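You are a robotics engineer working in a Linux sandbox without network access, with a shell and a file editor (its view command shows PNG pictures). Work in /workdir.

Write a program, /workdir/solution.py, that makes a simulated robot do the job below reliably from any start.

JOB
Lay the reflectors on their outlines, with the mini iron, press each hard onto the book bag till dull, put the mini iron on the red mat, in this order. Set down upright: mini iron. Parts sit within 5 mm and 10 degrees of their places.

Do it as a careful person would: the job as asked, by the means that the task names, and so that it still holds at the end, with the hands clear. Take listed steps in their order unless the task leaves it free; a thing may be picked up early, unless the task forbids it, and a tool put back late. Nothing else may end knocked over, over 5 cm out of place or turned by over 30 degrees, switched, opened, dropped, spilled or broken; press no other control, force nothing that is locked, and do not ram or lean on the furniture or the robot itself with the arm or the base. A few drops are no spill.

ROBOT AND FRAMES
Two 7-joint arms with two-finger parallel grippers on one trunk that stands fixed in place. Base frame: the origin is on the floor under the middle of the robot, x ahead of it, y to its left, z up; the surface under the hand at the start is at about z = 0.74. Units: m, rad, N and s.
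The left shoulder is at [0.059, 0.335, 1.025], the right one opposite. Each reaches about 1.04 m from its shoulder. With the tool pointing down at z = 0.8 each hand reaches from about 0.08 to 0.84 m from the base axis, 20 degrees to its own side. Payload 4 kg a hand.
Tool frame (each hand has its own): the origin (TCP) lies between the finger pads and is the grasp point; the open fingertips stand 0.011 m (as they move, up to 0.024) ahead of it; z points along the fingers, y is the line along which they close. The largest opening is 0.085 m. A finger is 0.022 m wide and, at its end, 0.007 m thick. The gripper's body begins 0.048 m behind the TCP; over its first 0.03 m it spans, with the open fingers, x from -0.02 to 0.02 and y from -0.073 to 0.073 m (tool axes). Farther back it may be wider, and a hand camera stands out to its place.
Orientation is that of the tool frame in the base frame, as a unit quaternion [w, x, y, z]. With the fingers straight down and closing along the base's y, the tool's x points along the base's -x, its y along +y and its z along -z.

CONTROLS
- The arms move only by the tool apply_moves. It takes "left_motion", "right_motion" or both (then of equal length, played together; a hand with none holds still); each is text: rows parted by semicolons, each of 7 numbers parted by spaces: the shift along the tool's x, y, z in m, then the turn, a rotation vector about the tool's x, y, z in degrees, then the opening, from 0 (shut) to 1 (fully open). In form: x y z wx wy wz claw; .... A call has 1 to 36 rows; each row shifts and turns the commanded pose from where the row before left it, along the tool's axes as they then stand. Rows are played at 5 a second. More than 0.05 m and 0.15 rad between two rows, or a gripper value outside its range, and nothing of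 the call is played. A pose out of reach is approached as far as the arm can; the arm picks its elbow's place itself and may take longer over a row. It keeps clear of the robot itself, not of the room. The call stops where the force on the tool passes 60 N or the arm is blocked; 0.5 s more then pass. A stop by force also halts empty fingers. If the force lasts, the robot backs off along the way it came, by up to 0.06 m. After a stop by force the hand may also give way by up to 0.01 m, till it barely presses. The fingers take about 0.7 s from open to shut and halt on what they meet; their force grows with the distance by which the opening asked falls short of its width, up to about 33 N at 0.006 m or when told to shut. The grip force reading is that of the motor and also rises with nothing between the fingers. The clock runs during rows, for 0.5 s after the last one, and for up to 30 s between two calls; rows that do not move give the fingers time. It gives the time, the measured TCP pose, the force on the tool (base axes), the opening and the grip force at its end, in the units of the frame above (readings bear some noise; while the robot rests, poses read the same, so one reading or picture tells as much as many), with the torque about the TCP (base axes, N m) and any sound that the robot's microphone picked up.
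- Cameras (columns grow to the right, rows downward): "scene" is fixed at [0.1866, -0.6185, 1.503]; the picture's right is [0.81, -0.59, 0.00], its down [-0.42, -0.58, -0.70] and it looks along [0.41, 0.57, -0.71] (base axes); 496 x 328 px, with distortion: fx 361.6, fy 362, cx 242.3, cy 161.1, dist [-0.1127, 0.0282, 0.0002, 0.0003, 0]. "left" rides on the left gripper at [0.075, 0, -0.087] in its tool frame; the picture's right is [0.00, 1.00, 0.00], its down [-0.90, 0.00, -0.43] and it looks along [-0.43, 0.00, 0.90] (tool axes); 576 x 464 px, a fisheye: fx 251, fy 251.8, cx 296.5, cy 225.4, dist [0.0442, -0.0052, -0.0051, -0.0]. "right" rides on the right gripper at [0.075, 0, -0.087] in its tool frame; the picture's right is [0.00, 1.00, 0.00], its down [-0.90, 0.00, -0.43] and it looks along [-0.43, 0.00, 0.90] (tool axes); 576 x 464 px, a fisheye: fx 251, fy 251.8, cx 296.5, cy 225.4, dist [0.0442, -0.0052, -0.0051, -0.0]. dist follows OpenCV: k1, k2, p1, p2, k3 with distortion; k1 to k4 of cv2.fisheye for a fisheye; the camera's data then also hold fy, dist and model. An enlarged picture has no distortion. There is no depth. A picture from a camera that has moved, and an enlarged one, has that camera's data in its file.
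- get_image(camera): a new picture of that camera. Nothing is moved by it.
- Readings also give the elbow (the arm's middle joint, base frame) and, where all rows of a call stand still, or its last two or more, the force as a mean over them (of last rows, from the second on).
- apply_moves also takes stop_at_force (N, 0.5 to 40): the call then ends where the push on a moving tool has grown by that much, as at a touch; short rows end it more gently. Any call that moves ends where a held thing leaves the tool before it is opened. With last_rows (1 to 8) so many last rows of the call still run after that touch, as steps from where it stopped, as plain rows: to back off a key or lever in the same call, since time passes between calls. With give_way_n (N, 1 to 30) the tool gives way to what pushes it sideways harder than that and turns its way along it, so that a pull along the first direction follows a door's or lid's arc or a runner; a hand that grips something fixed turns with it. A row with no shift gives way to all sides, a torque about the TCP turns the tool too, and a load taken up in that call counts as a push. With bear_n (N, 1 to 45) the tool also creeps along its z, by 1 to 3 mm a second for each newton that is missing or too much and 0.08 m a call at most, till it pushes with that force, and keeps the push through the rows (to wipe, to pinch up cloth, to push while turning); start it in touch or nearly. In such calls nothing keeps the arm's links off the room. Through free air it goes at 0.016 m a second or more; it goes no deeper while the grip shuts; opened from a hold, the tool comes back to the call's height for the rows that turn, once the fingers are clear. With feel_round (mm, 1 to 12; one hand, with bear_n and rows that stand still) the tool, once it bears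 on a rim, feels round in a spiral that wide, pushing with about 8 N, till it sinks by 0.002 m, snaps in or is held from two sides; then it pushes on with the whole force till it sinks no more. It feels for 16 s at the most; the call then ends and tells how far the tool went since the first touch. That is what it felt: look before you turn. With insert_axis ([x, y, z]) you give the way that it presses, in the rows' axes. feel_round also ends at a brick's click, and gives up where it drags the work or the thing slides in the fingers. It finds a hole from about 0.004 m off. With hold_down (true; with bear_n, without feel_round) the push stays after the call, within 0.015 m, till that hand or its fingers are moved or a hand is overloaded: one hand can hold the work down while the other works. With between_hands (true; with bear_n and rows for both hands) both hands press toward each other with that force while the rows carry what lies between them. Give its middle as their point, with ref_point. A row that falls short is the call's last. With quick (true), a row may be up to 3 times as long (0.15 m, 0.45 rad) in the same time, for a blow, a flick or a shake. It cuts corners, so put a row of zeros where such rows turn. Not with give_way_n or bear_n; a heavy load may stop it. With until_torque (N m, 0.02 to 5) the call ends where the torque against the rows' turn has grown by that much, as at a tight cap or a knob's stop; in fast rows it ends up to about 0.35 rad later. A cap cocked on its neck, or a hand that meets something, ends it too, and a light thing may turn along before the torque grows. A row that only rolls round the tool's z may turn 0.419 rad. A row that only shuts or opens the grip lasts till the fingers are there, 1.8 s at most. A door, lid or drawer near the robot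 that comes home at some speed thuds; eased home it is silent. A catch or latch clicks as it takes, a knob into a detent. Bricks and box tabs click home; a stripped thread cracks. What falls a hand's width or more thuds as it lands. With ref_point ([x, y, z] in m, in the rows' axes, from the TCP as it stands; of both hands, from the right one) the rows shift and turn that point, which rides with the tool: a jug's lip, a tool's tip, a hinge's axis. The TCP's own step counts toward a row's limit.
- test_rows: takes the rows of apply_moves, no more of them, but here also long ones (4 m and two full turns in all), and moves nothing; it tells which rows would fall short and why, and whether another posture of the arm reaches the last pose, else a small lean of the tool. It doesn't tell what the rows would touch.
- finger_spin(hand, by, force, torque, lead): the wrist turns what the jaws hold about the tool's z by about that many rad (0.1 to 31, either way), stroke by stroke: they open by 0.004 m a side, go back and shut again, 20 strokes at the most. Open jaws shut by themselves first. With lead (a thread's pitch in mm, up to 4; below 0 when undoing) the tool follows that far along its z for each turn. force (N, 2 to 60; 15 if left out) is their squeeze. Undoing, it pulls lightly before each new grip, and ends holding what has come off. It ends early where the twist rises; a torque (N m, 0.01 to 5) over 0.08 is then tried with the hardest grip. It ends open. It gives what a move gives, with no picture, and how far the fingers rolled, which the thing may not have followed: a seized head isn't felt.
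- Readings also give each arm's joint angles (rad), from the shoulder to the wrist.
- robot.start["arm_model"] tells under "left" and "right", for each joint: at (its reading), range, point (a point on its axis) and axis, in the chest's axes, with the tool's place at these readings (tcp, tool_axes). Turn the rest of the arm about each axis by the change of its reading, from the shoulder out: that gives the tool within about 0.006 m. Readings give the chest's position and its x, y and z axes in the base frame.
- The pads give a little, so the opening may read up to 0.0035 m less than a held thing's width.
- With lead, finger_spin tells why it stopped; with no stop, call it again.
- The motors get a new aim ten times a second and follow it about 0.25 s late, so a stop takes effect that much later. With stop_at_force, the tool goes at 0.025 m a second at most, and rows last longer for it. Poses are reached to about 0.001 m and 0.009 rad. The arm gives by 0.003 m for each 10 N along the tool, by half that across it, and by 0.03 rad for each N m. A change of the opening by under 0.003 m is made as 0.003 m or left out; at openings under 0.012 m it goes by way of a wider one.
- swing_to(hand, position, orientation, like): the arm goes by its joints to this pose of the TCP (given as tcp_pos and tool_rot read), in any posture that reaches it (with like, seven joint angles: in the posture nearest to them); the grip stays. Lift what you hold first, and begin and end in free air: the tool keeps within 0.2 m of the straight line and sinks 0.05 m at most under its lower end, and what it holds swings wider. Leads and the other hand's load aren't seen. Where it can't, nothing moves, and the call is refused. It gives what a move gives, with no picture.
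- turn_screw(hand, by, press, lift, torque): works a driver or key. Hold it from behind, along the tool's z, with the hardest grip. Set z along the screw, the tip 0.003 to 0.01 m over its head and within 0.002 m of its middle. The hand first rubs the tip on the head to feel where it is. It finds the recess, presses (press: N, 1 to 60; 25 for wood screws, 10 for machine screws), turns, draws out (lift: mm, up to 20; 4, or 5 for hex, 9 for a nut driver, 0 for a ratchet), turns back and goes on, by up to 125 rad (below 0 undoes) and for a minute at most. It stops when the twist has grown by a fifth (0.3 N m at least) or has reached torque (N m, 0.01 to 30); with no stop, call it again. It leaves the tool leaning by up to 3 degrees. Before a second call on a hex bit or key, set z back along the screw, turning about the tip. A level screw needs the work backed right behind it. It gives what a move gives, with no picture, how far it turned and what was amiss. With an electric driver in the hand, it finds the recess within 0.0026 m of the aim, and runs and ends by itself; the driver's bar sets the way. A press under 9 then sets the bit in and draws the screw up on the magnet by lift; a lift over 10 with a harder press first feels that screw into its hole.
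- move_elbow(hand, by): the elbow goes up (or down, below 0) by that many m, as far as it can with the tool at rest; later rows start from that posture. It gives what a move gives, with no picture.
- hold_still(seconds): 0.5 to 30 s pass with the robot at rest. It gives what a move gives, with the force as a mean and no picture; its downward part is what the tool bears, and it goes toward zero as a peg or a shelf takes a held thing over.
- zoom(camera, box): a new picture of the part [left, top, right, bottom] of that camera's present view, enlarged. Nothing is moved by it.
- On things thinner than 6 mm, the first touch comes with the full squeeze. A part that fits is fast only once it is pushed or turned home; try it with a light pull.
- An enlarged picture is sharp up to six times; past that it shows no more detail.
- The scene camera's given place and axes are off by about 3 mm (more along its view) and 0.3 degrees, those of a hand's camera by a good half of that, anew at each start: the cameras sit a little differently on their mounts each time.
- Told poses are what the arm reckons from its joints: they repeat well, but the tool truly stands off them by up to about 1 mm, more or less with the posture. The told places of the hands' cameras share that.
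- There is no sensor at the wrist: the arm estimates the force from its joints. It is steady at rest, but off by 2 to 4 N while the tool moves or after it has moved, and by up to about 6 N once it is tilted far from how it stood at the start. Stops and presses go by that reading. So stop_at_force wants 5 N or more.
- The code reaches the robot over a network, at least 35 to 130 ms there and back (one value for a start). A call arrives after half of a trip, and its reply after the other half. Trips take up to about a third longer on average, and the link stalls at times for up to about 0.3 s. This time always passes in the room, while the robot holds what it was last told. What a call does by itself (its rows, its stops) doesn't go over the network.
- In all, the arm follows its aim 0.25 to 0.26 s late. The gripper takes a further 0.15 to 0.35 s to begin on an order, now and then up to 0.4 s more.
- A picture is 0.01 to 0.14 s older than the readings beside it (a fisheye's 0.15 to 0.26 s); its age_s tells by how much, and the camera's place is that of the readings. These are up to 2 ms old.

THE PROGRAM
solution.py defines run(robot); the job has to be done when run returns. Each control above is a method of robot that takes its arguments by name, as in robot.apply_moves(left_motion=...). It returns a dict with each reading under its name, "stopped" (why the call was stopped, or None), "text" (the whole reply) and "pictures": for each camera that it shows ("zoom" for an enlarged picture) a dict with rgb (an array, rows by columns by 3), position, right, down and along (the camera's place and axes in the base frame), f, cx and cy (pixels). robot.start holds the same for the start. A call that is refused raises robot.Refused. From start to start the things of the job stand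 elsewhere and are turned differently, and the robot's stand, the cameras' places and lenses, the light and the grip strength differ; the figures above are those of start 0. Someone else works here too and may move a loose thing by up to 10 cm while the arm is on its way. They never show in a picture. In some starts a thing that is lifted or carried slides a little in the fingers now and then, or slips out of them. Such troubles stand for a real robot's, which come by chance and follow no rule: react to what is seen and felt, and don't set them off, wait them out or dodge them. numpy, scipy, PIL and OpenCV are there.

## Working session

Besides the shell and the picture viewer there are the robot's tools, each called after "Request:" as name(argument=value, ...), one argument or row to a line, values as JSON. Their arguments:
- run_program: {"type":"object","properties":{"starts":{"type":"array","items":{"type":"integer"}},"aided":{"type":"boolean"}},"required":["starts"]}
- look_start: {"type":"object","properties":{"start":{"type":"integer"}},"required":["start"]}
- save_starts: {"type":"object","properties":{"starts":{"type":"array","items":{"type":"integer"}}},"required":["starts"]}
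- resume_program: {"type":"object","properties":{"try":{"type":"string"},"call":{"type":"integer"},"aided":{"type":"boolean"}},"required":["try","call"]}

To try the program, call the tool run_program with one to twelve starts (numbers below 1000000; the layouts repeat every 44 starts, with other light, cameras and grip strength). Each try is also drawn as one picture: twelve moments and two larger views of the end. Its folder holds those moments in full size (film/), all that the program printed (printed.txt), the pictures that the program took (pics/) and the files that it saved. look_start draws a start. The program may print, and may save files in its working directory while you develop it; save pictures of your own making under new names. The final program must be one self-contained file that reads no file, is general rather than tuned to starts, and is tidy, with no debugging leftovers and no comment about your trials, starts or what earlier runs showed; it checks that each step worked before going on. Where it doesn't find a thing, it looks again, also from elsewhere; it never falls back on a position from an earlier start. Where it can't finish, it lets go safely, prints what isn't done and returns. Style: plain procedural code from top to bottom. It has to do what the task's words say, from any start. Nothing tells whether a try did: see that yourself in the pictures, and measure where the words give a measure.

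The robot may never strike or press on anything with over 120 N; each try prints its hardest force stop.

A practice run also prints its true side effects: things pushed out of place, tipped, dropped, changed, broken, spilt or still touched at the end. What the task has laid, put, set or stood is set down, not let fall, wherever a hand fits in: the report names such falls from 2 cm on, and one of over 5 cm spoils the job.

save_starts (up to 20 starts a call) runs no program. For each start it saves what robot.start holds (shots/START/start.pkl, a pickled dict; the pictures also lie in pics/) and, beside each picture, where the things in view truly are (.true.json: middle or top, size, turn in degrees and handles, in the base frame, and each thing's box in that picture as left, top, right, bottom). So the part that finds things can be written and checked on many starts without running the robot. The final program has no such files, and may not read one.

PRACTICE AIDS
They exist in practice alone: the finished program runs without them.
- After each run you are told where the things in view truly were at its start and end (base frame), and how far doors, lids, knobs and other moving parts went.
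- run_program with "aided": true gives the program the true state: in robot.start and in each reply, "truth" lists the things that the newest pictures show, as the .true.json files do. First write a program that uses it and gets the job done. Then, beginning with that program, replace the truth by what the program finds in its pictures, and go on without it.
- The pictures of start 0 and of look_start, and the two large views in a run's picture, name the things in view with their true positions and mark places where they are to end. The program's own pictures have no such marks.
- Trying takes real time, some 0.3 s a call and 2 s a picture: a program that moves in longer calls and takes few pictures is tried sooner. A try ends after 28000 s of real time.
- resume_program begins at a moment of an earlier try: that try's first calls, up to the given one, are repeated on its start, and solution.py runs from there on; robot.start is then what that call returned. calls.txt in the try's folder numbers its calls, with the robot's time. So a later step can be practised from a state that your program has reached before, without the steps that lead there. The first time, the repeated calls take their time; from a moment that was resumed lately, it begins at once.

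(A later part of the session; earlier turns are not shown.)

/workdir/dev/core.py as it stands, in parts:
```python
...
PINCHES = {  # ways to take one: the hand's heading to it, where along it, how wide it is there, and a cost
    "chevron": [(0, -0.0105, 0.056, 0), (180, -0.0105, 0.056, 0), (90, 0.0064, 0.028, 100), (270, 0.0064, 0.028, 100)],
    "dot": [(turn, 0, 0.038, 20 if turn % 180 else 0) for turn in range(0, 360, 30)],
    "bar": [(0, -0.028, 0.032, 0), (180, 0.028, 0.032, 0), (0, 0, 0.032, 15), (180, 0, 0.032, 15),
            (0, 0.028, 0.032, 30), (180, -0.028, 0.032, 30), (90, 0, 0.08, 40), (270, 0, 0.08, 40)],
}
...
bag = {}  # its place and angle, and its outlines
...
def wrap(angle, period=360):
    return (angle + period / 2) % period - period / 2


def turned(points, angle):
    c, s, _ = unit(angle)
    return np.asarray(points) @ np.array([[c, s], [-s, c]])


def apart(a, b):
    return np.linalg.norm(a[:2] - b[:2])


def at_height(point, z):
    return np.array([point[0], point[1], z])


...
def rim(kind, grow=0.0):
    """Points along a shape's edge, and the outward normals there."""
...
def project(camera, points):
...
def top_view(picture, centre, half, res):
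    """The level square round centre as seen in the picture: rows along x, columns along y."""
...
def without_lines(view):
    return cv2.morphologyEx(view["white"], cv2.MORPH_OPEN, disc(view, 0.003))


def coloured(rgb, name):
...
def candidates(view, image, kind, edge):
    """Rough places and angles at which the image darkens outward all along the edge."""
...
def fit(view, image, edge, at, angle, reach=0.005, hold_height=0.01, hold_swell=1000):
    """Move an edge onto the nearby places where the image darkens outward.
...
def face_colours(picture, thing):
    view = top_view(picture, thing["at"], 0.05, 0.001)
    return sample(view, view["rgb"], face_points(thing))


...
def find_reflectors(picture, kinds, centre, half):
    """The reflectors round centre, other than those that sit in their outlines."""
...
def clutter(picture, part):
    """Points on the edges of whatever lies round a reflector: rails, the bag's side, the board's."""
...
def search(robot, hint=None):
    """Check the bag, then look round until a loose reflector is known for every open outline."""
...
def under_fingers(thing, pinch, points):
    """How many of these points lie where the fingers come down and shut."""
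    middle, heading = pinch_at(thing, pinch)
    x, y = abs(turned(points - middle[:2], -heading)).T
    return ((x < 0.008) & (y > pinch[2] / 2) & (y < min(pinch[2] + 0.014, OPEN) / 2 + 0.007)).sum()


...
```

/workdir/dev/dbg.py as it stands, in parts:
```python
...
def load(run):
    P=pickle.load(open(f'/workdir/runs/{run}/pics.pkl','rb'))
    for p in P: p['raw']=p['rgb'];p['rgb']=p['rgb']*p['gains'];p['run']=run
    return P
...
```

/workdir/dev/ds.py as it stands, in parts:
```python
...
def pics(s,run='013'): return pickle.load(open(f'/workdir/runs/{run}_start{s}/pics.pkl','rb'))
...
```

```bash
cd /workdir; cat dev/vision.py
```

```text
"""Lay the reflectors on the book bag's outlines, iron them on, and put the iron on the red mat.

Lengths are in metres and angles in degrees. A hand's attitude is its heading (the direction of the
camera side of the gripper) and its lean (how far the fingers point that way from straight down).
"""

from itertools import product

import cv2
import numpy as np
from scipy.spatial.transform import Rotation

UP = np.array([0.0, 0.0, 1.0])
TABLE = 0.74
OPEN = 0.085
SHOULDER = {"left": np.array([0.06, 0.332, 1.025]), "right": np.array([0.06, -0.332, 1.025])}
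REST = {"left": np.array([0.42, 0.38, 0.98]), "right": np.array([0.42, -0.38, 0.98])}
INWARD = {"left": -90, "right": 90}
OTHER = {"left": "right", "right": "left"}
POSTURE = [-0.5, 0.3, -0.4, 1.6, 0.2, 1.2, 1.3]  # elbow up, wrist far from its stops

# Shapes seen from above, counter-clockwise. The iron's origin lies under the middle of its handle.
SHAPES = {
    "chevron": [(0.0205, 0), (-0.0005, 0.028), (-0.0205, 0.028), (0.0005, 0), (-0.0205, -0.028), (-0.0005, -0.028)],
    "dot": [(0.019 * np.cos(a), 0.019 * np.sin(a)) for a in np.radians(np.arange(0, 360, 9))],
    "bar": [(0.04, 0.016), (-0.04, 0.016), (-0.04, -0.016), (0.04, -0.016)],
    "iron": [(0.0805, 0), (0.0565, 0.0186), (0.0365, 0.0273), (0.0165, 0.032), (-0.008, 0.0337), (-0.041, 0.0315),
             (-0.041, -0.0315), (-0.008, -0.0337), (0.0165, -0.032), (0.0365, -0.0273), (0.0565, -0.0186)],
    "mat": [(0.09, 0.06), (-0.09, 0.06), (-0.09, -0.06), (0.09, -0.06)],
}
KINDS = ["chevron", "dot", "bar"]
PERIOD = {"chevron": 360, "dot": 1, "bar": 180}  # turn after which a reflector looks the same
PINCHES = {  # ways to take one: the hand's heading to it, where along it, how wide it is there, and a cost
    "chevron": [(0, -0.0105, 0.056, 0), (180, -0.0105, 0.056, 0), (90, 0.0064, 0.028, 100), (270, 0.0064, 0.028, 100)],
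    "dot": [(turn, 0, 0.038, 20 if turn % 180 else 0) for turn in range(0, 360, 30)],
    "bar": [(0, -0.028, 0.032, 0), (180, 0.028, 0.032, 0), (0, 0, 0.032, 15), (180, 0, 0.032, 15),
            (0, 0.028, 0.032, 30), (180, -0.028, 0.032, 30), (90, 0, 0.08, 40), (270, 0, 0.08, 40)],
}
THICK = 0.0024  # of a reflector
LINE = 0.00265  # from a reflector's edge to the outer edge of its outline
BODY, HANDLE = 0.0315, 0.076  # tops of the iron's body and handle over its sole
HANDLE_WIDTH = 0.0275
AHEAD, MIDDLE = 0.008, 0.018  # from under the handle to where the sole presses, and to the sole's middle
CLEAR = 0.88  # height at which an empty hand travels
LOW = 0.014  # of the fingertips over the bag while they carry a reflector
CARRY = 0.0475  # of the iron: just so high that, should it slip out, its handle falls clear of the fingers
HARD = 100  # cost from which a grip counts as blocked or doubtful
MOST_TRIES = 24  # at one outline

now = {}  # the latest readings
cameras = {}  # per camera: colour gains, and the mount of a hand's camera
bag = {}  # its place and angle, and its outlines
spare = []  # reflectors seen that are not yet in an outline
failures = []  # hand, middle and heading of each grip that did not get its reflector laid
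iron, mat = {}, {}  # where they were last seen
grip = {}  # per hand: the opening asked
held = {}  # per hand that has taken a thing: how that sits in it


# ---------------------------------------------------------------- geometry

def unit(angle):
    return np.array([np.cos(np.radians(angle)), np.sin(np.radians(angle)), 0.0])


def wrap(angle, period=360):
    return (angle + period / 2) % period - period / 2


def turned(points, angle):
    c, s, _ = unit(angle)
    return np.asarray(points) @ np.array([[c, s], [-s, c]])


def apart(a, b):
    return np.linalg.norm(a[:2] - b[:2])


def at_height(point, z):
    return np.array([point[0], point[1], z])


def sighted_at(eye, point, z):
    """Where the line of sight through a point is at height z."""
    return eye + (point - eye) * (eye[2] - z) / (eye[2] - point[2])


def rim(kind, grow=0.0):
    """Points along a shape's edge, and the outward normals there."""
    corners = np.array(SHAPES[kind])
    points, normals = [], []
    for a, b in zip(corners, np.roll(corners, -1, 0)):
        length = np.linalg.norm(b - a)
        along = (b - a) / length
        normal = np.array([along[1], -along[0]])
        n = max(1, int(length / 0.003) - 1)
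        for s in length / 2 + 0.003 * (np.arange(n) - (n - 1) / 2):
            points.append(a + s * along + grow * normal)
            normals.append(normal)
    return np.array(points), np.array(normals)


def depth_in(kind, points):
    """How far each point lies inside a shape (below 0: outside)."""
    contour = np.float32(SHAPES[kind])
    return np.array([cv2.pointPolygonTest(contour, (float(x), float(y)), True) for x, y in points])


def depth_on(thing, points):
    return depth_in(thing["kind"], turned(points[:, :2] - thing["at"][:2], -thing["angle"]))


def rim_points(thing, grow=0.0):
    return thing["at"][:2] + turned(rim(thing["kind"], grow)[0], thing["angle"])


def face_points(thing):
    grid = np.mgrid[-0.039:0.04:0.003, -0.027:0.028:0.003].reshape(2, -1).T
    return thing["at"][:2] + turned(grid[depth_in(thing["kind"], grid) > 0.003], thing["angle"])


def place_of(outline):
    """An outline as a thing in the base frame."""
    at = bag["at"] + np.append(turned(outline["offset"], bag["angle"]), 0)
    return {"kind": outline["kind"], "at": at, "angle": bag["angle"] + outline["turn"]}


def among_outlines(point, within):
    return any(apart(point, place_of(outline)["at"]) < within for outline in bag["outlines"])


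# ---------------------------------------------------------------- pictures

def project(camera, points):
    d = points - camera["position"]
    x, y, z = d @ camera["right"], d @ camera["down"], d @ camera["along"]
    k = camera.get("dist")
    if camera.get("model") == "fisheye":
        r = np.hypot(x, y) + 1e-9
        a = np.arctan2(r, z)
        gain = a * (1 + k[0] * a ** 2 + k[1] * a ** 4 + k[2] * a ** 6 + k[3] * a ** 8) / r
    else:
        gain = 1 / np.maximum(z, 1e-3)
        if k is not None:
            r2 = np.minimum((x * x + y * y) * gain ** 2, 2)
            gain = gain * (1 + k[0] * r2 + k[1] * r2 ** 2)
    return camera["cx"] + camera["f"] * x * gain, camera["cy"] + camera.get("fy", camera["f"]) * y * gain


def grey_gains(rgb):
    """Channel gains that take the colour cast out of the lightest things in view."""
    pixels = rgb.reshape(-1, 3)
    light = pixels.min(1)
    grey = np.median(pixels[light >= np.percentile(light, 92)], axis=0)
    return np.float32(grey.mean() / grey)


def top_view(picture, centre, half, res):
    """The level square round centre as seen in the picture: rows along x, columns along y."""
    steps = np.arange(-half, half, res)
    u, v = project(picture, centre + np.stack(np.meshgrid(steps, steps, [0.0], indexing="ij"), -1)[:, :, 0])
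    rgb = cv2.remap(picture["rgb"], np.float32(u), np.float32(v), cv2.INTER_LINEAR, borderMode=cv2.BORDER_REPLICATE)
    rgb = cv2.GaussianBlur(rgb, (0, 0), max(0.5, 0.0003 / res)) + 1
    rows, cols = picture["rgb"].shape[:2]
    seen = np.float32((u > 1) & (u < cols - 2) & (v > 1) & (v < rows - 2))
    return {"rgb": rgb, "white": rgb.min(2), "seen": seen, "corner": centre[:2] - half, "res": res,
            "z": centre[2], "eye": np.array(picture["position"])}


def sample(view, image, points):
    cells = np.float32((points - view["corner"]) / view["res"]).reshape(len(points), -1, 2)
    values = cv2.remap(image, cells[..., 1].copy(), cells[..., 0].copy(), cv2.INTER_LINEAR)
    return values.reshape(points.shape[:-1] + image.shape[2:])


def disc(view, diameter):
    n = 2 * int(round(diameter / view["res"] / 2)) + 1
    return cv2.getStructuringElement(cv2.MORPH_ELLIPSE, (n, n))


def without_lines(view):
    return cv2.morphologyEx(view["white"], cv2.MORPH_OPEN, disc(view, 0.003))


def coloured(rgb, name):
    r, g, b = np.moveaxis(rgb, -1, 0)
    if name == "blue":
        return (b > 1.7 * r) & (b > 1.35 * g) & (b > 25)
    if name == "red":
        return (r > 2 * g) & (r > 2 * b) & (r > 35)
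    if name == "teal":
        return (g > 1.25 * r) & (b > 1.15 * r) & (b < 1.25 * g) & (g > 28)
    return (rgb.max(-1) < 1.3 * rgb.min(-1)) & (g > 40)


def blob(view, colour, least_area):
    """The rectangle round the largest patch of a colour."""
    mask = np.uint8(coloured(view["rgb"], colour) & (view["seen"] > 0))
    mask = cv2.morphologyEx(mask, cv2.MORPH_OPEN, np.ones((3, 3)))
    mask = cv2.morphologyEx(mask, cv2.MORPH_CLOSE, disc(view, 0.008))
    contours = cv2.findContours(mask, cv2.RETR_EXTERNAL, cv2.CHAIN_APPROX_SIMPLE)[0]
    contour = max(contours, key=cv2.contourArea, default=None)
    if contour is None or cv2.contourArea(contour) * view["res"] ** 2 < least_area:
        return None
    middle, size, angle = cv2.minAreaRect(contour[:, :, ::-1].copy())
    return {"at": np.append(view["corner"] + np.array(middle) * view["res"], view["z"]),
            "angle": angle if size[0] > size[1] else angle + 90}


def candidates(view, image, kind, edge):
    """Rough places and angles at which the image darkens outward all along the edge."""
    gx, gy = np.gradient(cv2.GaussianBlur(np.log(image), (0, 0), 0.8))
    size = np.hypot(gx, gy) + 1e-9
    pad = int(0.05 / view["res"])
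    maps = []
    for c, s, _ in map(unit, range(0, 360, 15)):
        strength = np.minimum(size / 0.03, 1) * np.maximum(-(gx * c + gy * s) / size, 0) ** 8 * view["seen"]
        maps.append(np.pad(cv2.dilate(np.float32(strength), np.ones((2, 2))), pad))
    rows, cols = image.shape
    best, best_angle = np.zeros_like(image), np.zeros_like(image)
    for angle in range(0, PERIOD[kind], 6):
        points, normals = turned(edge[0][::2], angle), turned(edge[1][::2], angle)
        ways = np.round(np.degrees(np.arctan2(normals[:, 1], normals[:, 0])) / 15).astype(int) % 24
        cells = np.round(points / view["res"]).astype(int) + pad
        score = sum(maps[way][i:i + rows, j:j + cols] for (i, j), way in zip(cells, ways)) / len(ways)
        best_angle[score > best] = angle
        best = np.maximum(best, score)
    peaks = np.argwhere((best == cv2.dilate(best, disc(view, 0.012))) & (best > 0.45))
    peaks = sorted(peaks, key=lambda p: -best[tuple(p)])[:10]
    return [(np.append(view["corner"] + p * view["res"], view["z"]), float(best_angle[tuple(p)])) for p in peaks]


def fit(view, image, edge, at, angle, reach=0.005, hold_height=0.01, hold_swell=1000):
    """Move an edge onto the nearby places where the image darkens outward.

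    Its apparent size gives its height; swell allows for the blur of thin lines. The two holds weigh,
    in edge points, against a change of these.
    """
    res, xy, scale, swell = view["res"], at[:2].copy(), 1.0, 0.0
    size = np.sqrt((edge[0] ** 2).sum(1).mean())
    gap = max(1, int(round(0.0012 / res)))
    holds = np.array([0.01, 0.01, 0.05, hold_height, hold_swell])
    for span in (reach, 0.7 * reach, 0.002, 0.0015, 0.001):
        normals = turned(edge[1], angle)
        arms = scale * turned(edge[0], angle) + swell * normals
        n = int(span / res) + 1
        offsets = res * (np.arange(2 * n + 1 + gap) - n - gap / 2)
        points = (xy + arms)[:, None] + offsets[None, :, None] * normals[:, None]
        profile = sample(view, image, points)
        drop = profile[:, :-gap] - profile[:, gap:]
        each, k = np.arange(len(arms)), drop.argmax(1)
        seen = sample(view, view["seen"], points).min(1) > 0.99
        found = seen & (drop[each, k] > 0.06 * profile[each, k]) & (k > 0) & (k < 2 * n)
        miss = (k - n) * res
        slopes = np.column_stack([normals, (arms[:, 0] * normals[:, 1] - arms[:, 1] * normals[:, 0]) / size,
                                  (arms * normals).sum(1) / size, np.ones(len(arms))])
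        pull = holds * [0, 0, 0, (scale - 1) * size, swell]
        weight = found / (1 + (miss / span) ** 2)
        for _ in range(5):
            weighted = slopes.T * weight
            step = np.linalg.solve(weighted @ slopes + np.diag(holds), weighted @ miss - pull)
            weight = found / (1 + ((miss - slopes @ step) / max(0.0004, span / 5)) ** 2) ** 2
        xy, angle = xy + step[:2], angle + np.degrees(step[2] / size)
        scale, swell = np.clip(scale + step[3] / size, 0.6, 1.6), swell + step[4]
    hits = found & (abs(miss - slopes @ step) < 0.0008)
    return {"at": view["eye"] + (np.append(xy, view["z"]) - view["eye"]) / scale, "angle": angle,
            "hits": hits, "match": hits.mean(), "outside": xy + arms + 0.003 * normals}


def seen_all_round(kind, hits, share):
    """True if a fit has hit this share of a shape's ends and of its sides."""
    ends = abs(rim(kind)[1][:, 0]) > 0.5
    return min(hits[ends].mean(), hits[~ends].mean()) > share


# ---------------------------------------------------------------- finding things in a picture

def face_colours(picture, thing):
    view = top_view(picture, thing["at"], 0.05, 0.001)
    return sample(view, view["rgb"], face_points(thing))


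def fit_reflector(picture, kind, at, angle):
    """Among the outlines a reflector's height is known, and its edge is told from their lines by being brighter."""
    on_bag = sighted_at(picture["position"], at, bag["at"][2] + THICK)
    if among_outlines(on_bag, 0.035):
        view = top_view(picture, on_bag, 0.055, 0.0003)
        part = fit(view, without_lines(view) ** 3, rim(kind), on_bag, angle, 0.006, 1000, 1)
    else:
        view = top_view(picture, at, 0.055, 0.0003)
        part = fit(view, without_lines(view), rim(kind), at, angle, 0.006)
    part.update(kind=kind, angle=bag["angle"] if kind == "dot" else part["angle"])
    real = part["match"] > 0.6 and abs(part["at"][2] - at[2]) < 0.035
    return part if real and coloured(face_colours(picture, part), "grey").mean() > 0.85 else None


def find_reflectors(picture, kinds, centre, half):
    """The reflectors round centre, other than those that sit in their outlines."""
    view = top_view(picture, centre, half, 0.0015)
    image = without_lines(view)
    fits = [fit_reflector(picture, kind, at, angle)
            for kind in kinds for at, angle in candidates(view, image, kind, rim(kind))]
    parts = []
    for part in sorted(filter(None, fits), key=lambda p: -p["match"]):
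        new = all((depth_on(other, face_points(part)) > 0).mean() < 0.6 for other in parts)
        if new and seen_all_round(part["kind"], part["hits"], 0.3):
            parts.append(part)
    filled = [place_of(o) for o in bag["outlines"] if o["state"] != "open"]
    return [p for p in parts if all(p["kind"] != f["kind"] or apart(p["at"], f["at"]) > 0.02 for f in filled)]


def clutter(picture, part):
    """Points on the edges of whatever lies round a reflector: rails, the bag's side, the board's."""
    view = top_view(picture, part["at"], 0.06, 0.001)
    steep = np.hypot(*np.gradient(np.log(view["rgb"][..., 1] + 30))) > 0.045
    points = view["corner"] + np.argwhere(steep) * view["res"]
    if among_outlines(part["at"], 0.035):
        return points[:0]
    return points[depth_on(part, points) < -0.0065]


def find_outlines(picture, centre):
    view = top_view(picture, centre, 0.19, 0.001)
    fits, outlines = [], []
    for kind in KINDS:
        for at, angle in candidates(view, view["white"], kind, rim(kind, LINE)):
            close = top_view(picture, at, 0.055, 0.0003)
            fits.append(dict(fit(close, close["white"], rim(kind, LINE), at, angle, 0.003, 1000, 0.01), kind=kind))
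    for outline in sorted(fits, key=lambda o: -o["match"]):
        new = all(apart(outline["at"], other["at"]) > 0.04 for other in outlines)
        if new and outline["match"] > 0.88 and coloured(face_colours(picture, outline), "blue").mean() > 0.9:
            outlines.append(outline)
    return outlines


def learn_bag(picture, near):
    """Note the bag's place and the outlines on it."""
    patch = blob(top_view(picture, near, 0.3, 0.002), "blue", 0.05)
    outlines = find_outlines(picture, patch["at"]) if patch else []
    if not outlines:
        return None
    view = top_view(picture, patch["at"], 0.19, 0.0004)
    heights = [fit(view, view["white"], rim("bar", LINE), o["at"], o["angle"], 0.002, 0.01, 0.01)["at"][2]
               for o in outlines if o["kind"] == "bar"]
    z = np.median(heights) if heights else near[2]
    bag.update(at=sighted_at(view["eye"], patch["at"], z), angle=patch["angle"], outlines=[], lost=False)
    bag["top"] = z + THICK + 0.005  # on the safe side, until the iron has felt it
    for o in outlines:
        offset = turned((sighted_at(view["eye"], o["at"], z) - bag["at"])[:2], -bag["angle"])
        turn = 0 if o["kind"] == "dot" else o["angle"] - bag["angle"]
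        bag["outlines"].append(dict(kind=o["kind"], offset=offset, turn=turn, state="open", tries=0, presses=0))
    return bag


def bag_view(picture, centre, half, held=None):
    """A top view of the bag, in which what a held reflector hides counts as unseen."""
    view = top_view(picture, at_height(centre, bag["at"][2]), half, 0.0004)
    if held:
        eye = view["eye"]
        shade = eye[:2] + (rim_points(held, 0.005) - eye[:2]) * (eye[2] - view["z"]) / (eye[2] - held["at"][2])
        cv2.fillPoly(view["seen"], [np.int32((shade - view["corner"])[:, ::-1] / view["res"])], 0)
    return view


def blue_at(view, points):
    return coloured(sample(view, view["rgb"], points), "blue") & (sample(view, view["seen"], points) > 0.99)


def follow_bag(picture, view):
    """Bring the bag's place up to date from the outlines in view. False if they are not found."""
    not_blue = np.minimum(view["rgb"][..., 0] / view["rgb"][..., 2], 0.75)
    image = cv2.morphologyEx(not_blue, cv2.MORPH_CLOSE, disc(view, 0.007))  # joins reflectors to their outlines
    rims = [(o, rim(o["kind"], LINE)) for o in bag["outlines"]]
    edge = (np.vstack([o["offset"] + turned(r[0], o["turn"]) for o, r in rims]),
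            np.vstack([turned(r[1], o["turn"]) for o, r in rims]))
    nudges = sorted(([x, y, 0] for x in (-0.007, 0, 0.007) for y in (-0.007, 0, 0.007)), key=np.linalg.norm)
    guesses = [(bag["at"] + nudge, bag["angle"]) for nudge in nudges]
    patch = blob(top_view(picture, bag["at"], 0.35, 0.002), "blue", 0.05)
    if patch:
        guesses += [(patch["at"], patch["angle"]), (patch["at"], patch["angle"] + 180)]
    for at, angle in guesses:
        found = fit(view, image, edge, at, angle, 0.006, 0.3, 10)
        on_bag = blue_at(view, found["outside"])
        normals = edge[1][found["hits"] & on_bag]
        both_ways = np.linalg.eigvalsh(normals.T @ normals)[0] > 15
        if both_ways and len(normals) > 0.7 * on_bag.sum() and abs(found["at"][2] - at[2]) < 0.012:
            bag.update(at=found["at"], angle=found["angle"])
            return True
    return False


def judge(picture, outline):
    """Note whether an outline is open, holds its reflector ("laid") or holds it dull, if the picture shows that."""
    place = place_of(outline)
    view = top_view(picture, place["at"], 0.055, 0.001)
    face = sample(view, view["rgb"], face_points(place))
    around = sample(view, view["rgb"], rim_points(place, 0.007))
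    bare, covered, cloth = coloured(face, "blue"), coloured(face, "grey"), around[coloured(around, "blue")]
    if sample(view, view["seen"], face_points(place)).min() < 0.99 or len(cloth) < 10 or (bare | covered).mean() < 0.6:
        return
    outline["bare"] = bare.mean() > 0.02
    if outline["presses"] and covered.mean() > 0.5 and np.median(face[covered].min(1)) < np.median(cloth[:, 2]):
        outline["state"] = "dull"
        return
    part = fit_reflector(picture, place["kind"], place["at"] + THICK * UP, place["angle"])
    inside = (part and not outline["bare"] and apart(part["at"], place["at"]) < 0.0033
              and abs(wrap(part["angle"] - place["angle"], PERIOD[place["kind"]])) < 6)
    outline["state"] = "laid" if inside else "open"


def find_iron(picture, near):
    """The point of the sole under the handle's middle, and the way that the nose points."""
    handle = blob(top_view(picture, near + HANDLE * UP, 0.2, 0.001), "teal", 0.0012)
    if handle is None:
        return None
    view = top_view(picture, at_height(handle["at"], near[2] + BODY), 0.1, 0.0005)
    fits = [fit(view, view["white"], rim("iron"), handle["at"], handle["angle"] + flip, 0.008) for flip in (0, 180)]
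    body = max(fits, key=lambda found: found["match"])
    if body["match"] < 0.45 or abs(body["at"][2] - view["z"]) > 0.035:
        return None
    sole = body["at"][2] - BODY
    return {"at": at_height(sighted_at(view["eye"], handle["at"], sole + HANDLE), sole), "angle": body["angle"]}


def find_mat(picture, near, angle=None):
    """The mat, from its red patch or, where the iron hides part of it, from its last place."""
    guesses = [] if angle is None else [(near, angle)]
    patch = blob(top_view(picture, near, 0.3, 0.002), "red", 0.008)
    if patch:
        guesses.append((patch["at"], patch["angle"]))
    best = None
    for at, way in guesses:
        view = top_view(picture, at, 0.13, 0.0005)
        redness = np.maximum(1 - view["rgb"][..., 1] / view["rgb"][..., 0], 0.25) * (view["rgb"][..., 0] > 30)
        found = fit(view, np.float32(redness), rim("mat"), at, way, 0.012, 0.3)
        if seen_all_round("mat", found["hits"], 0.2) and (best is None or found["match"] > best["match"]):
            best = found
    return best
```

```bash
cd /workdir; ls; cat dev/debug.py; cat dev/ev9.py; cat dev/ev4.py; cat dev/ev.py | head -60
```

```text
dev
pics
runs
shots
solution.py
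start0


# ================= debug harness
import pickle, copy, time, traceback
np.set_printoptions(precision=4, suppress=True, linewidth=220)
LOG = open('log.txt', 'w'); PICS = []; TRUTH = {}; DEPTH = [0]
def log(*a): print('  ' * DEPTH[0] + ' '.join(str(x) for x in a), file=LOG, flush=True)
def brief(x):
    if isinstance(x, dict):
        if 'rgb' in x: return '<pic>'
        if 'outlines' in x: return f"<bag {x['at']} {x['angle']:.1f} {''.join(o['state'][0] for o in x['outlines'])}>"
        if 'state' in x: return f"<O {x['kind']} {place_of(x)['at'][:2].round(3)} {x['state']} t{x['tries']} p{x['presses']} miss {1000*x.get('miss',0):.1f} shine {x.get('shine',0):.2f}>"
        if 'at' in x: return f"<{x.get('kind','')} {x['at']} {x['angle']:.1f} m{x.get('match',0):.2f}>"
    if isinstance(x, (list, tuple)): return '[' + ', '.join(brief(v) for v in x) + ']'
    if isinstance(x, (float, np.floating)): return f'{x:.4g}'
    if isinstance(x, Proxy): return ''
    return str(x)
def traced(name, enter=True, after=None):
    f = globals()[name]
    def g(*a, **k):
        if enter: log('>', name, brief(a)); DEPTH[0] += 1
        try: r = f(*a, **k)
        finally:
            if enter: DEPTH[0] -= 1
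        log('<', name, brief(r), after(*a) if after else '')
        return r
    globals()[name] = g
def true_of(name): return [(t['centre'], t['yaw'], t['tilt']) for t in TRUTH.get('t', []) if t['name'] == name and 'centre' in t]
def nearest_true(kind, at):
    ts = true_of('mini iron' if kind == 'iron' else 'reflective ' + kind)
    return min(ts, key=lambda t: np.linalg.norm(np.array(t[0]) - at), default='')
class Proxy:
    def __init__(s, r): s.r = r; s.start = r.start; s.Refused = r.Refused; s.n = 0
    def __getattr__(s, name):
        def call(**k):
            r = getattr(s.r, name)(**k); s.n += 1
            if 'truth' in r: TRUTH['t'] = r['truth']
            if name in ('zoom', 'get_image'):
                p = dict(r['pictures']['zoom' if name == 'zoom' else k['camera']])
                p.update(n=s.n, hand=k['camera'], gains=cameras[k['camera']]['gains'], truth=r.get('truth'), bag=copy.deepcopy(bag), mat=copy.deepcopy(mat),
                         held={h: in_hand(h) for h in held}, tag=[f.name for f in traceback.extract_stack() if f.name in TAGS][-1])
                PICS.append(p); log('#', s.n, name, k, 'pic', len(PICS) - 1, p['tag'])
            else:
                h = k.get('hand') or ('left' if 'left_motion' in k else 'right')
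                opt = {a: b for a, b in k.items() if a in ('bear_n', 'stop_at_force')}
                log('#', s.n, f"t={r['time']} {name[:5]} {h} {r[h + '_tcp_pos']} o {r[h + '_opening']} F {r[h + '_force']} q {np.round(r[h + '_joint angles'], 1)}", opt or '', (r['stopped'] or '')[:110], *['SHORT ' + l[-110:] for l in r['text'].split('\n') if 'out of reach' in l])
            return r
        return call
TAGS = ['glimpse', 'look_down', 'pick_up', 'bring', 'lay', 'grasp_iron', 'press', 'put_iron_back']
for _n in ('find_bag', 'search', 'lay', 'pick_up', 'bring', 'grasp_iron', 'press', 'put_iron_back', 'iron_on_mat', 'let_go', 'put_on_bag', 'grip_handle'): traced(_n)
traced('follow_bag', False, lambda *a: brief(bag) + str(true_of('book bag')))
_judge = judge
def judge(p, o):
    _judge(p, o)
    pl = place_of(o); part = fit_reflector(p, pl['kind'], pl['at'] + THICK * UP, pl['angle'])
    view = top_view(p, pl['at'], 0.055, 0.001)
    ar = sample(view, view['rgb'], pl['at'][:2] + turned(rim(pl['kind'], 0.007)[0], pl['angle'])); cl = ar[coloured(ar, 'blue')]
    if part and len(cl): o['miss'] = apart(part['at'], pl['at']); o['shine'] = np.median(face_colours(p, pl).min(1)) / np.median(cl[:, 2])
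    return part
traced('judge', False, lambda p, o: brief(o) + str(nearest_true(o['kind'], place_of(o)['at'])))
traced('find_again', False, lambda p, q: brief(q) + str(nearest_true(q['kind'], q['at'])))
traced('note_spare', False, lambda *a: brief(spare))
traced('check_hold', False, lambda p, h: brief(in_hand(h)) + str(held[h]['offset']) + str(nearest_true(held[h]['kind'], in_hand(h)['at'])))
traced('find_iron', False, lambda *a: str(true_of('mini iron')))
traced('find_mat', False, lambda *a: str(true_of('red mat')))
for _n in ('learn_bag', 'glimpse', 'plan_iron'): traced(_n, False)
_run = run
def run(robot):
    try: _run(Proxy(robot))
    finally: pickle.dump(PICS, open('pics.pkl', 'wb'))
import glob,sys,re,collections
T=collections.defaultdict(lambda:[0,0]); rows=[]
for f in sorted(sum([glob.glob(f'/workdir/runs/{p}_start*/log.txt') for p in sys.argv[1:]],[])):
    for l in open(f):
        if 'EXP lost' in l: print(f.split('/')[3],l.strip())
        m=re.search(r'EXP (\w+) (True|False) true \[([^]]*)\] (-?\d+) (\d+) dx (-?\d+) clutter \[([^]]*)\]',l)
        if not m: continue
        z=float(m.group(3).split(',')[2]); yaw=abs(int(m.group(4))); tilt=int(m.group(5)); ns=list(map(int,m.group(7).split(',')))
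        st='steep' if tilt>24 else 'tilted' if tilt>3 else 'flat on rails' if z>0.754 else 'flat on board'
        T[(st,m.group(1))][0]+=m.group(2)=='True'; T[(st,m.group(1))][1]+=1; rows.append((st,ns))
for k in sorted(T): print(k,T[k])
import numpy as np
for st in sorted({r[0] for r in rows}):
    a=np.array([r[1] for r in rows if r[0]==st]); print(st,'min across',np.percentile(a[:,:3].min(1),[10,50,90]),'ends',np.percentile(a[:,3],[0,10,50,90]))
import re,glob,os,sys,collections
T=collections.defaultdict(lambda:[0,0]); S=collections.defaultdict(lambda:[0,0])
for d in sorted(sum([glob.glob(f'/workdir/runs/{p}_start*') for p in sys.argv[1:]],[])):
    f=d+'/log.txt'
    if not os.path.exists(f): continue
    cur=None
    for l in open(f):
        m=re.search(r'> pick_up \[, (\w+), <(\w+) \[([^]]*)\].*>, (-?\d+), \[(.*)\]\]',l)
        if m: cur=[m.group(2),m.group(5).split(', ')[2],int(m.group(4)),None]
        m=re.search(r'< find_again <.*\(\[([^]]*)\], [-\d.]+, (\d+)\)',l)
        if m and cur:
            z=float(m.group(1).split(',')[2]); tilt=int(m.group(2))
            cur[3]='tilted' if tilt>2 else 'bag' if z>0.763 else 'rails' if z>0.754 else 'board' if z>0.745 else 'table'
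        m=re.search(r'< pick_up (\w+)',l)
        if m and cur and cur[3]:
            k=(cur[0],cur[1],cur[3],'lean' if abs(cur[2])>5 else 'straight'); T[k][0]+=m.group(1)=='True'; T[k][1]+=1
            if cur[3]=='bag' and cur[1]=='0.056': S[d[-11:]][0]+=m.group(1)=='True'; S[d[-11:]][1]+=1
for k in sorted(T): print(k,T[k])
print(dict(S))
import sys,glob,re,numpy as np,pickle
for d in sorted(glob.glob(f'/workdir/runs/{sys.argv[1]}_start*'),key=lambda d:int(d.split('start')[-1])):
    L=open(d+'/log.txt').read().split('\n')
    ev=[]
    for i,l in enumerate(L):
        if re.search(r'< (pick_up|bring|press|follow_bag|let_go|iron_on_mat|put_iron_back|find_bag) False',l) or re.search(r'< (find_again|find_iron|find_mat|learn_bag|plan_iron) None',l): ev.append(f"{i+1}:{l.split('<')[1].strip()[:22].strip()}")
        elif '#' in l and 'stopped' in l and not ('stop_at_force' in l and 'force on the to' in l): ev.append(f"{i+1}:STOP "+l.split('):')[-1].strip()[:28]+('(bear)' if 'bear_n' in l else ''))
        elif 'TROUBLE' in l: ev.append(f"{i+1}:{l.strip()[:60]}")
    J=[re.search(r'<O (\w+) .*?\] (\w+) t(\d+) p(\d+) miss ([\d.]+) shine ([\d.]+)',l).groups() for l in L if '< judge' in l]
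    last=J[-8:]
    br=[float(j[5]) for j in J if j[3]=='0' and j[1]=='laid'];du=[float(j[5]) for j in J if j[1]=='dull']
    n=lambda s:sum(s in l for l in L)
    print(d.split('/')[-1],''.join(j[1][0] for j in last),'miss',max(float(j[4]) for j in last),f"bright {min(br,default=0)} dull {max(du,default=0)}",'lays',n('> lay '),'press',n('> press'),'grasp',n('> grasp_iron'),'seat',n('> grip_handle'),'swing',n(' swing '),'|',open(d+'/printed.txt').read().strip()[:14])
    if ev: print('     ',' ; '.join(ev))
```

```bash
cd /workdir; ls runs | sed 's/_start.*//' | sort | uniq -c | tail -15; du -sh runs; ls runs/034_start70 runs/035_start311; df -h /workdir | tail -1
```

```text
      6 022
      6 023
      6 024
      8 025
     12 026
      1 027
      1 028
      1 029
      1 030
      1 031
      1 032
      8 033
      8 034
     12 035
      8 036
12G	runs
runs/034_start70:
calls.txt
film
film.png
log.txt
pics
pics.pkl
printed.txt
solution.py

runs/035_start311:
calls.txt
film
film.png
pics
printed.txt
solution.py
/dev/vda        252G   13G   69G  16% /
```

```bash
cd /workdir/dev; cat > cl1.py <<'E'
import sys,glob,pickle,numpy as np
from multiprocessing import Pool
import core
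def one(d):
    out=[]
    try: P=pickle.load(open(d+'/pics.pkl','rb'))
    except Exception: return out
    n=0
    for p in P:
        if p['tag']!='look_down' or not p['bag'] or 'outlines' not in p['bag']: continue
        n+=1
        if n>14: break
        core.bag.clear(); core.bag.update(p['bag'])
        pic=dict(p,rgb=p['rgb']*p['gains'])
        eye=np.array(p['position']); al=np.array(p['along']); spot=eye+al*(p['bag']['at'][2]-eye[2])/al[2]
        for part in core.find_reflectors(pic,['bar'],spot,0.19):
            c=core.clutter(pic,part)
            ns=[int(core.under_fingers(part,core.PINCHES['bar'][j],c)) for j in (0,2,4,6)]
            x,y=core.turned(c-part['at'][:2],-part['angle']).T
            e=[int(((abs(y)<0.016)&(s*x>0.04)&(s*x<0.052)).sum()) for s in (1,-1)]
            ts=[t for t in (p['truth'] or []) if t['name']=='reflective bar' and 'centre' in t]
            t=min(ts,key=lambda t:np.linalg.norm(np.array(t['centre'])-part['at']),default=None)
            out.append((d[-12:],part['at'].round(3),round(core.wrap(part['angle'],180)),ns,e,t and (t['centre'][2],t['tilt']),round(part['match'],2)))
    return out
if __name__=='__main__':
    ds=sorted(sum([glob.glob(f'/workdir/runs/{r}_start*') for r in sys.argv[1:]],[]))
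    R=sum(Pool(4).map(one,ds),[])
    pickle.dump(R,open('cl1.pkl','wb')); print(len(R))
E
nproc; time python cl1.py 025 033 034 036; python - <<'E'
import pickle,numpy as np,collections
R=pickle.load(open('/workdir/dev/cl1.pkl','rb'))
G=collections.defaultdict(list)
for d,at,a,ns,e,t,m in R:
    k=('along' if abs(a)>65 else 'across' if abs(a)<25 else 'oblique', 'none' if not t else 'tilted' if t[1]>3 else 'bag' if t[0]>0.763 else 'rails' if t[0]>0.754 else 'board')
    G[k].append([ns[3],min(ns[:3]),min(e),max(e)])
for k in sorted(G):
    a=np.array(G[k]); print(k,len(a),*[(n,np.percentile(a[:,i],[0,10,50,90,100]).round().astype(int).tolist()) for i,n in enumerate(['ends','across','emin','emax'])])
E
```

```text
2
140
('across', 'rails') 18 ('ends', [0, 0, 0, 17, 29]) ('across', [0, 0, 9, 66, 78]) ('emin', [0, 0, 0, 0, 19]) ('emax', [0, 0, 0, 81, 96])
('across', 'tilted') 1 ('ends', [0, 0, 0, 0, 0]) ('across', [0, 0, 0, 0, 0]) ('emin', [0, 0, 0, 0, 0]) ('emax', [2, 2, 2, 2, 2])
('along', 'bag') 42 ('ends', [0, 0, 0, 0, 0]) ('across', [0, 0, 0, 0, 31]) ('emin', [0, 0, 0, 0, 4]) ('emax', [0, 0, 0, 0, 48])
('along', 'board') 6 ('ends', [0, 0, 2, 4, 6]) ('across', [0, 0, 1, 56, 73]) ('emin', [0, 0, 20, 25, 26]) ('emax', [2, 4, 35, 38, 39])
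('along', 'rails') 11 ('ends', [19, 28, 36, 52, 61]) ('across', [0, 0, 0, 22, 35]) ('emin', [0, 1, 39, 67, 71]) ('emax', [41, 52, 58, 81, 82])
('along', 'tilted') 59 ('ends', [0, 1, 16, 38, 57]) ('across', [0, 0, 3, 69, 81]) ('emin', [0, 0, 10, 53, 82]) ('emax', [10, 25, 49, 79, 147])
('oblique', 'rails') 2 ('ends', [9, 11, 18, 24, 26]) ('across', [0, 2, 12, 22, 25]) ('emin', [0, 0, 0, 0, 0]) ('emax', [67, 68, 70, 72, 73])
('oblique', 'tilted') 1 ('ends', [37, 37, 37, 37, 37]) ('across', [0, 0, 0, 0, 0]) ('emin', [66, 66, 66, 66, 66]) ('emax', [78, 78, 78, 78, 78])
real	1m1.970s
user	1m44.011s
sys	0m15.964s
```

```bash
cd /workdir/dev; python ev4.py 020 021 022 023 024 025 033 034 036 | grep "'bar'"; python ev9.py 036
```

```text
('bar', '0.032', 'bag', 'straight') [15, 17]
('bar', '0.032', 'board', 'straight') [1, 3]
('bar', '0.032', 'rails', 'lean') [5, 5]
('bar', '0.032', 'rails', 'straight') [126, 127]
('bar', '0.032', 'tilted', 'straight') [10, 60]
('bar', '0.08', 'bag', 'straight') [1, 1]
('bar', '0.08', 'board', 'straight') [6, 8]
('bar', '0.08', 'rails', 'straight') [25, 26]
('bar', '0.08', 'tilted', 'straight') [28, 36]
036_start203 EXP lost after ends True ([0.503, 0.301, 0.755], 179.0, 18)
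036_start203 EXP lost after ends True ([0.502, 0.301, 0.755], 179.0, 17)
036_start206 EXP lost after across False ([0.601, 0.333, 0.765], -2.0, 90)
036_start206 EXP lost after ends False ([0.551, 0.242, 0.755], -3.0, 165)
036_start208 EXP lost after free True ([0.503, 0.207, 0.755], -177.0, 17)
036_start208 EXP lost after across False ([0.555, 0.323, 0.765], 44.0, 90)
036_start311 EXP lost after ends True ([0.511, 0.224, 0.756], 180.0, 20)
036_start311 EXP lost after ends False ([0.508, 0.224, 0.755], 180.0, 17)
036_start70 EXP lost after across True ([0.553, 0.218, 0.755], 4.0, 16)
036_start72 EXP lost after free True ([0.578, 0.194, 0.756], 0.0, 22)
036_start72 EXP lost after ends True ([0.552, 0.302, 0.755], 0.0, 18)
036_start80 EXP lost after across False ([0.56, 0.335, 0.765], -172.0, 90)
036_start86 EXP lost after across False ([0.528, 0.264, 0.756], -180.0, 22)
036_start86 EXP lost after free True ([0.497, 0.336, 0.754], 1.0, 14)
('flat on board', 'across') [0, 2]
('flat on board', 'ends') [1, 3]
('flat on rails', 'across') [5, 5]
('flat on rails', 'ends') [7, 9]
('steep', 'across') [0, 4]
('steep', 'ends') [6, 7]
('tilted', 'across') [3, 33]
('tilted', 'ends') [18, 24]
flat on board min across [ 0.   2.  61.2] ends [0.  0.  3.  4.8]
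flat on rails min across [ 0.   3.  18.2] ends [12.  22.8 33.5 49.9]
steep min across [ 0.  0. 76.] ends [ 0.  0. 21. 37.]
tilted min across [ 0.  7. 71.] ends [ 0.  1. 22. 38.]
```

View /workdir/start0/pics/000_scene.png

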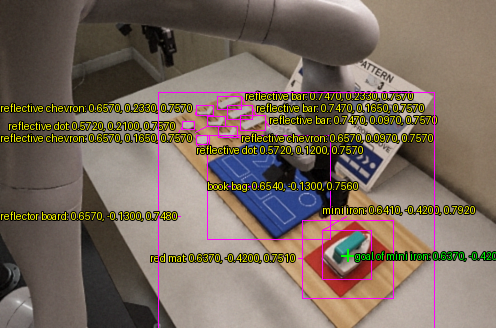

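```bash
cd /workdir/dev; cat > lost1.py <<'E'
import sys,glob,pickle,re,numpy as np,cv2
import core
from core import *
cases=[]
for f in sorted(glob.glob('/workdir/runs/036_start*/log.txt')):
    P=None; last=None
    for l in open(f):
        m=re.search(r' pic (\d+) ',l)
        if m: last=int(m.group(1))
        m=re.search(r'EXP lost after .*\(\[([^]]*)\], ([-\d.]+), (\d+)\)',l)
        if m:
            P=P or pickle.load(open(f[:-7]+'pics.pkl','rb'))
            cases.append((f.split('/')[3],P[last],np.array(eval(m.group(1))),float(m.group(2)),int(m.group(3))))
pickle.dump(cases,open('lost1.pkl','wb'))
tiles=[]
for name,p,at,yaw,tilt in cases:
    bag.clear(); bag.update(p['bag']); pic=dict(p,rgb=p['rgb']*p['gains'])
    v=top_view(pic,at,0.06,0.0005)
    tiles.append(np.uint8(np.clip(v['rgb'][::-1,::-1],0,255)))
    c=at_height(at,bag['at'][2]); view=top_view(pic,c,0.1,0.0015)
    cs=[(a,an) for a,an in candidates(view,without_lines(view),'bar',rim('bar')) if apart(a,at)<0.03]
    out=[]
    for a,an in cs:
        w=top_view(pic,a,0.055,0.0003); part=fit(w,without_lines(w),rim('bar'),a,an,0.006); part['kind']='bar'
        e=abs(rim('bar')[1][:,0])>0.5
        out.append(f"[d{1000*apart(a,at):.0f} m{part['match']:.2f} e{part['hits'][e].mean():.2f} s{part['hits'][~e].mean():.2f} dz{1000*(part['at'][2]-at[2]):.0f} g{coloured(face_colours(pic,part),'grey').mean():.2f}]")
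    print(name,tilt,*out)
while len(tiles)%5: tiles.append(tiles[0]*0)
cv2.imwrite('/workdir/dev/lost1.png',np.vstack([np.hstack(tiles[i:i+5]) for i in range(0,len(tiles),5)])[...,::-1])
E
python lost1.py
```

```text
036_start203 18 [d1 m0.85 e0.44 s1.00 dz-33 g1.00] [d25 m0.60 e0.00 s0.82 dz-34 g0.80]
036_start203 17 [d16 m0.87 e0.50 s1.00 dz-37 g1.00] [d6 m0.62 e0.94 s0.50 dz4 g1.00] [d25 m0.63 e0.00 s0.86 dz-36 g0.84] [d19 m0.68 e0.00 s0.92 dz-37 g0.91] [d17 m0.62 e0.44 s0.68 dz5 g0.44]
036_start206 90 [d15 m0.65 e0.06 s0.86 dz25 g0.14] [d14 m0.53 e0.00 s0.72 dz43 g0.06] [d24 m0.32 e0.00 s0.44 dz-20 g0.13]
036_start206 165 [d2 m0.87 e0.50 s1.00 dz-25 g1.00] [d15 m0.69 e0.00 s0.94 dz-25 g0.88] [d27 m0.63 e0.00 s0.86 dz-25 g0.74]
036_start208 17 [d4 m0.82 e0.33 s1.00 dz-30 g1.00] [d27 m0.50 e0.50 s0.50 dz-30 g0.52] [d15 m0.63 e0.00 s0.86 dz-30 g0.85] [d28 m0.56 e0.00 s0.76 dz-31 g0.76]
036_start208 90 [d15 m0.49 e0.06 s0.64 dz3 g0.17] [d17 m0.38 e0.00 s0.52 dz69 g0.10] [d24 m0.37 e0.00 s0.50 dz65 g0.00] [d28 m0.49 e0.06 s0.64 dz25 g0.15]
036_start311 20 [d4 m0.87 e0.50 s1.00 dz-36 g1.00] [d30 m0.46 e0.00 s0.62 dz-37 g0.61]
036_start311 17 [d26 m0.59 e0.83 s0.50 dz1 g1.00] [d4 m0.71 e0.39 s0.82 dz49 g0.96] [d21 m0.13 e0.00 s0.18 dz15 g0.68] [d13 m0.25 e0.44 s0.18 dz5 g0.64]
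036_start70 16 [d2 m0.84 e0.39 s1.00 dz-29 g1.00] [d16 m0.66 e0.00 s0.90 dz-29 g0.92]
036_start72 22 [d5 m0.79 e0.44 s0.92 dz16 g0.89] [d13 m0.59 e0.33 s0.68 dz-45 g0.69]
036_start72 18 [d4 m0.74 e0.00 s1.00 dz-28 g1.00] [d23 m0.50 e0.06 s0.66 dz68 g0.64] [d23 m0.50 e0.00 s0.68 dz-28 g0.68]
036_start80 90 [d27 m0.25 e0.00 s0.34 dz32 g0.06] [d12 m0.54 e0.06 s0.72 dz15 g0.01] [d21 m0.46 e0.00 s0.62 dz-3 g0.03] [d25 m0.43 e0.00 s0.58 dz20 g0.02]
036_start86 22 [d1 m0.59 e0.83 s0.50 dz2 g1.00]
036_start86 14 [d4 m0.87 e0.50 s1.00 dz-22 g1.00]
```

View /workdir/dev/lost1.png

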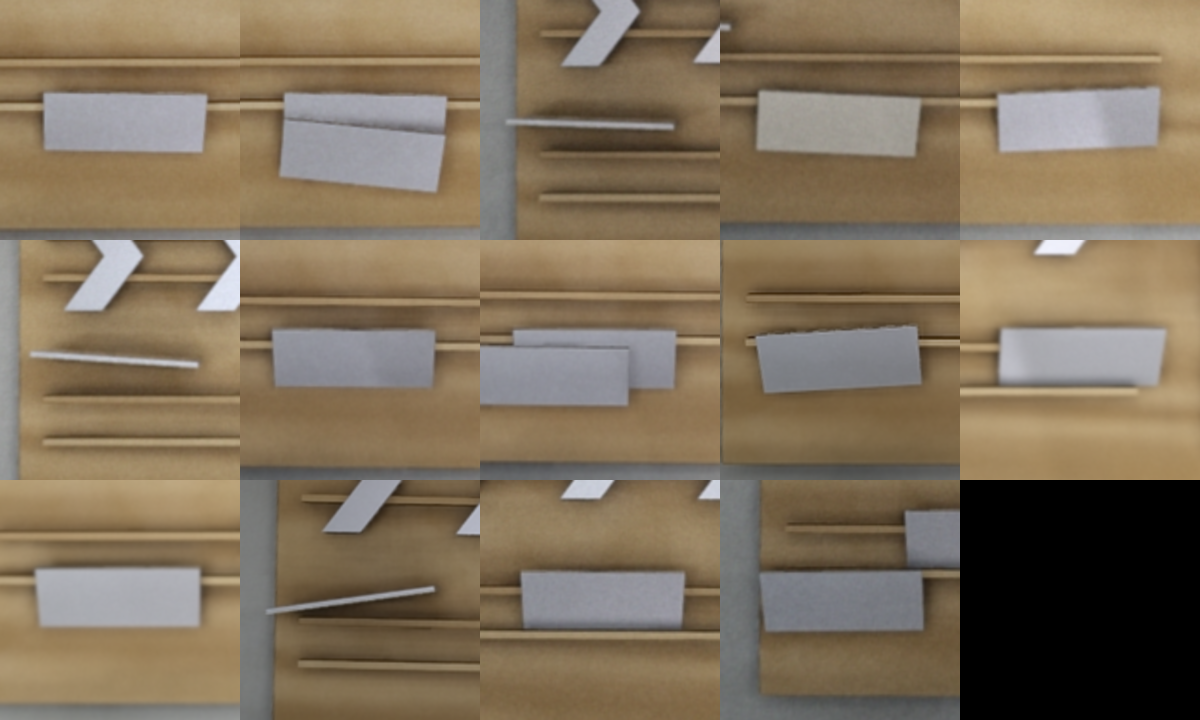

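```bash
cd /workdir/dev; cat > tilt1.py <<'E'
# collect crops: pictures with a tilted (or flat, off-bag) reflector in view, with the truth
import sys,glob,pickle,numpy as np,core
C=[]
for d in sorted(sum([glob.glob(f'/workdir/runs/{r}_start*') for r in ('033','034','036','025','022','023','024')],[])):
    try: P=pickle.load(open(d+'/pics.pkl','rb'))
    except Exception: continue
    seen=set()
    for p in P:
        if p['tag'] not in('look_down','pick_up') or not p['truth'] or 'outlines' not in p['bag'] or p['held']: continue
        ts=[t for t in p['truth'] if t['name'].startswith('reflective') and 'centre' in t]
        for t in ts:
            at=np.array(t['centre']); tilt=min(t['tilt'],180-t['tilt'])
            u,v=core.project(p,at); h,w=p['rgb'].shape[:2]
            if not(0.22*w<u<0.78*w and 0.22*h<v<0.78*h): continue
            if any(0<core.apart(at,np.array(o['centre']))<0.06 for o in ts): continue
            key=(p['tag'],tuple(at.round(3)))
            if key in seen or not 3<tilt<60: continue
            seen.add(key)
            C.append((d[-12:],{k:p[k] for k in p if k!='truth'},t['name'].split()[1],at,t['yaw'],tilt))
pickle.dump(C,open('tilt1.pkl','wb'))
import collections; print(collections.Counter((c[2],c[1]['tag']) for c in C))
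E
time python tilt1.py; ls -la tilt1.pkl
```

```text
Counter({('bar', 'look_down'): 88, ('bar', 'pick_up'): 78, ('chevron', 'look_down'): 32, ('chevron', 'pick_up'): 31, ('dot', 'look_down'): 11, ('dot', 'pick_up'): 11})
-rw-r--r-- 1 agent agent 249277781 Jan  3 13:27 tilt1.pkl
real	0m4.331s
user	0m1.463s
sys	0m2.456s
```

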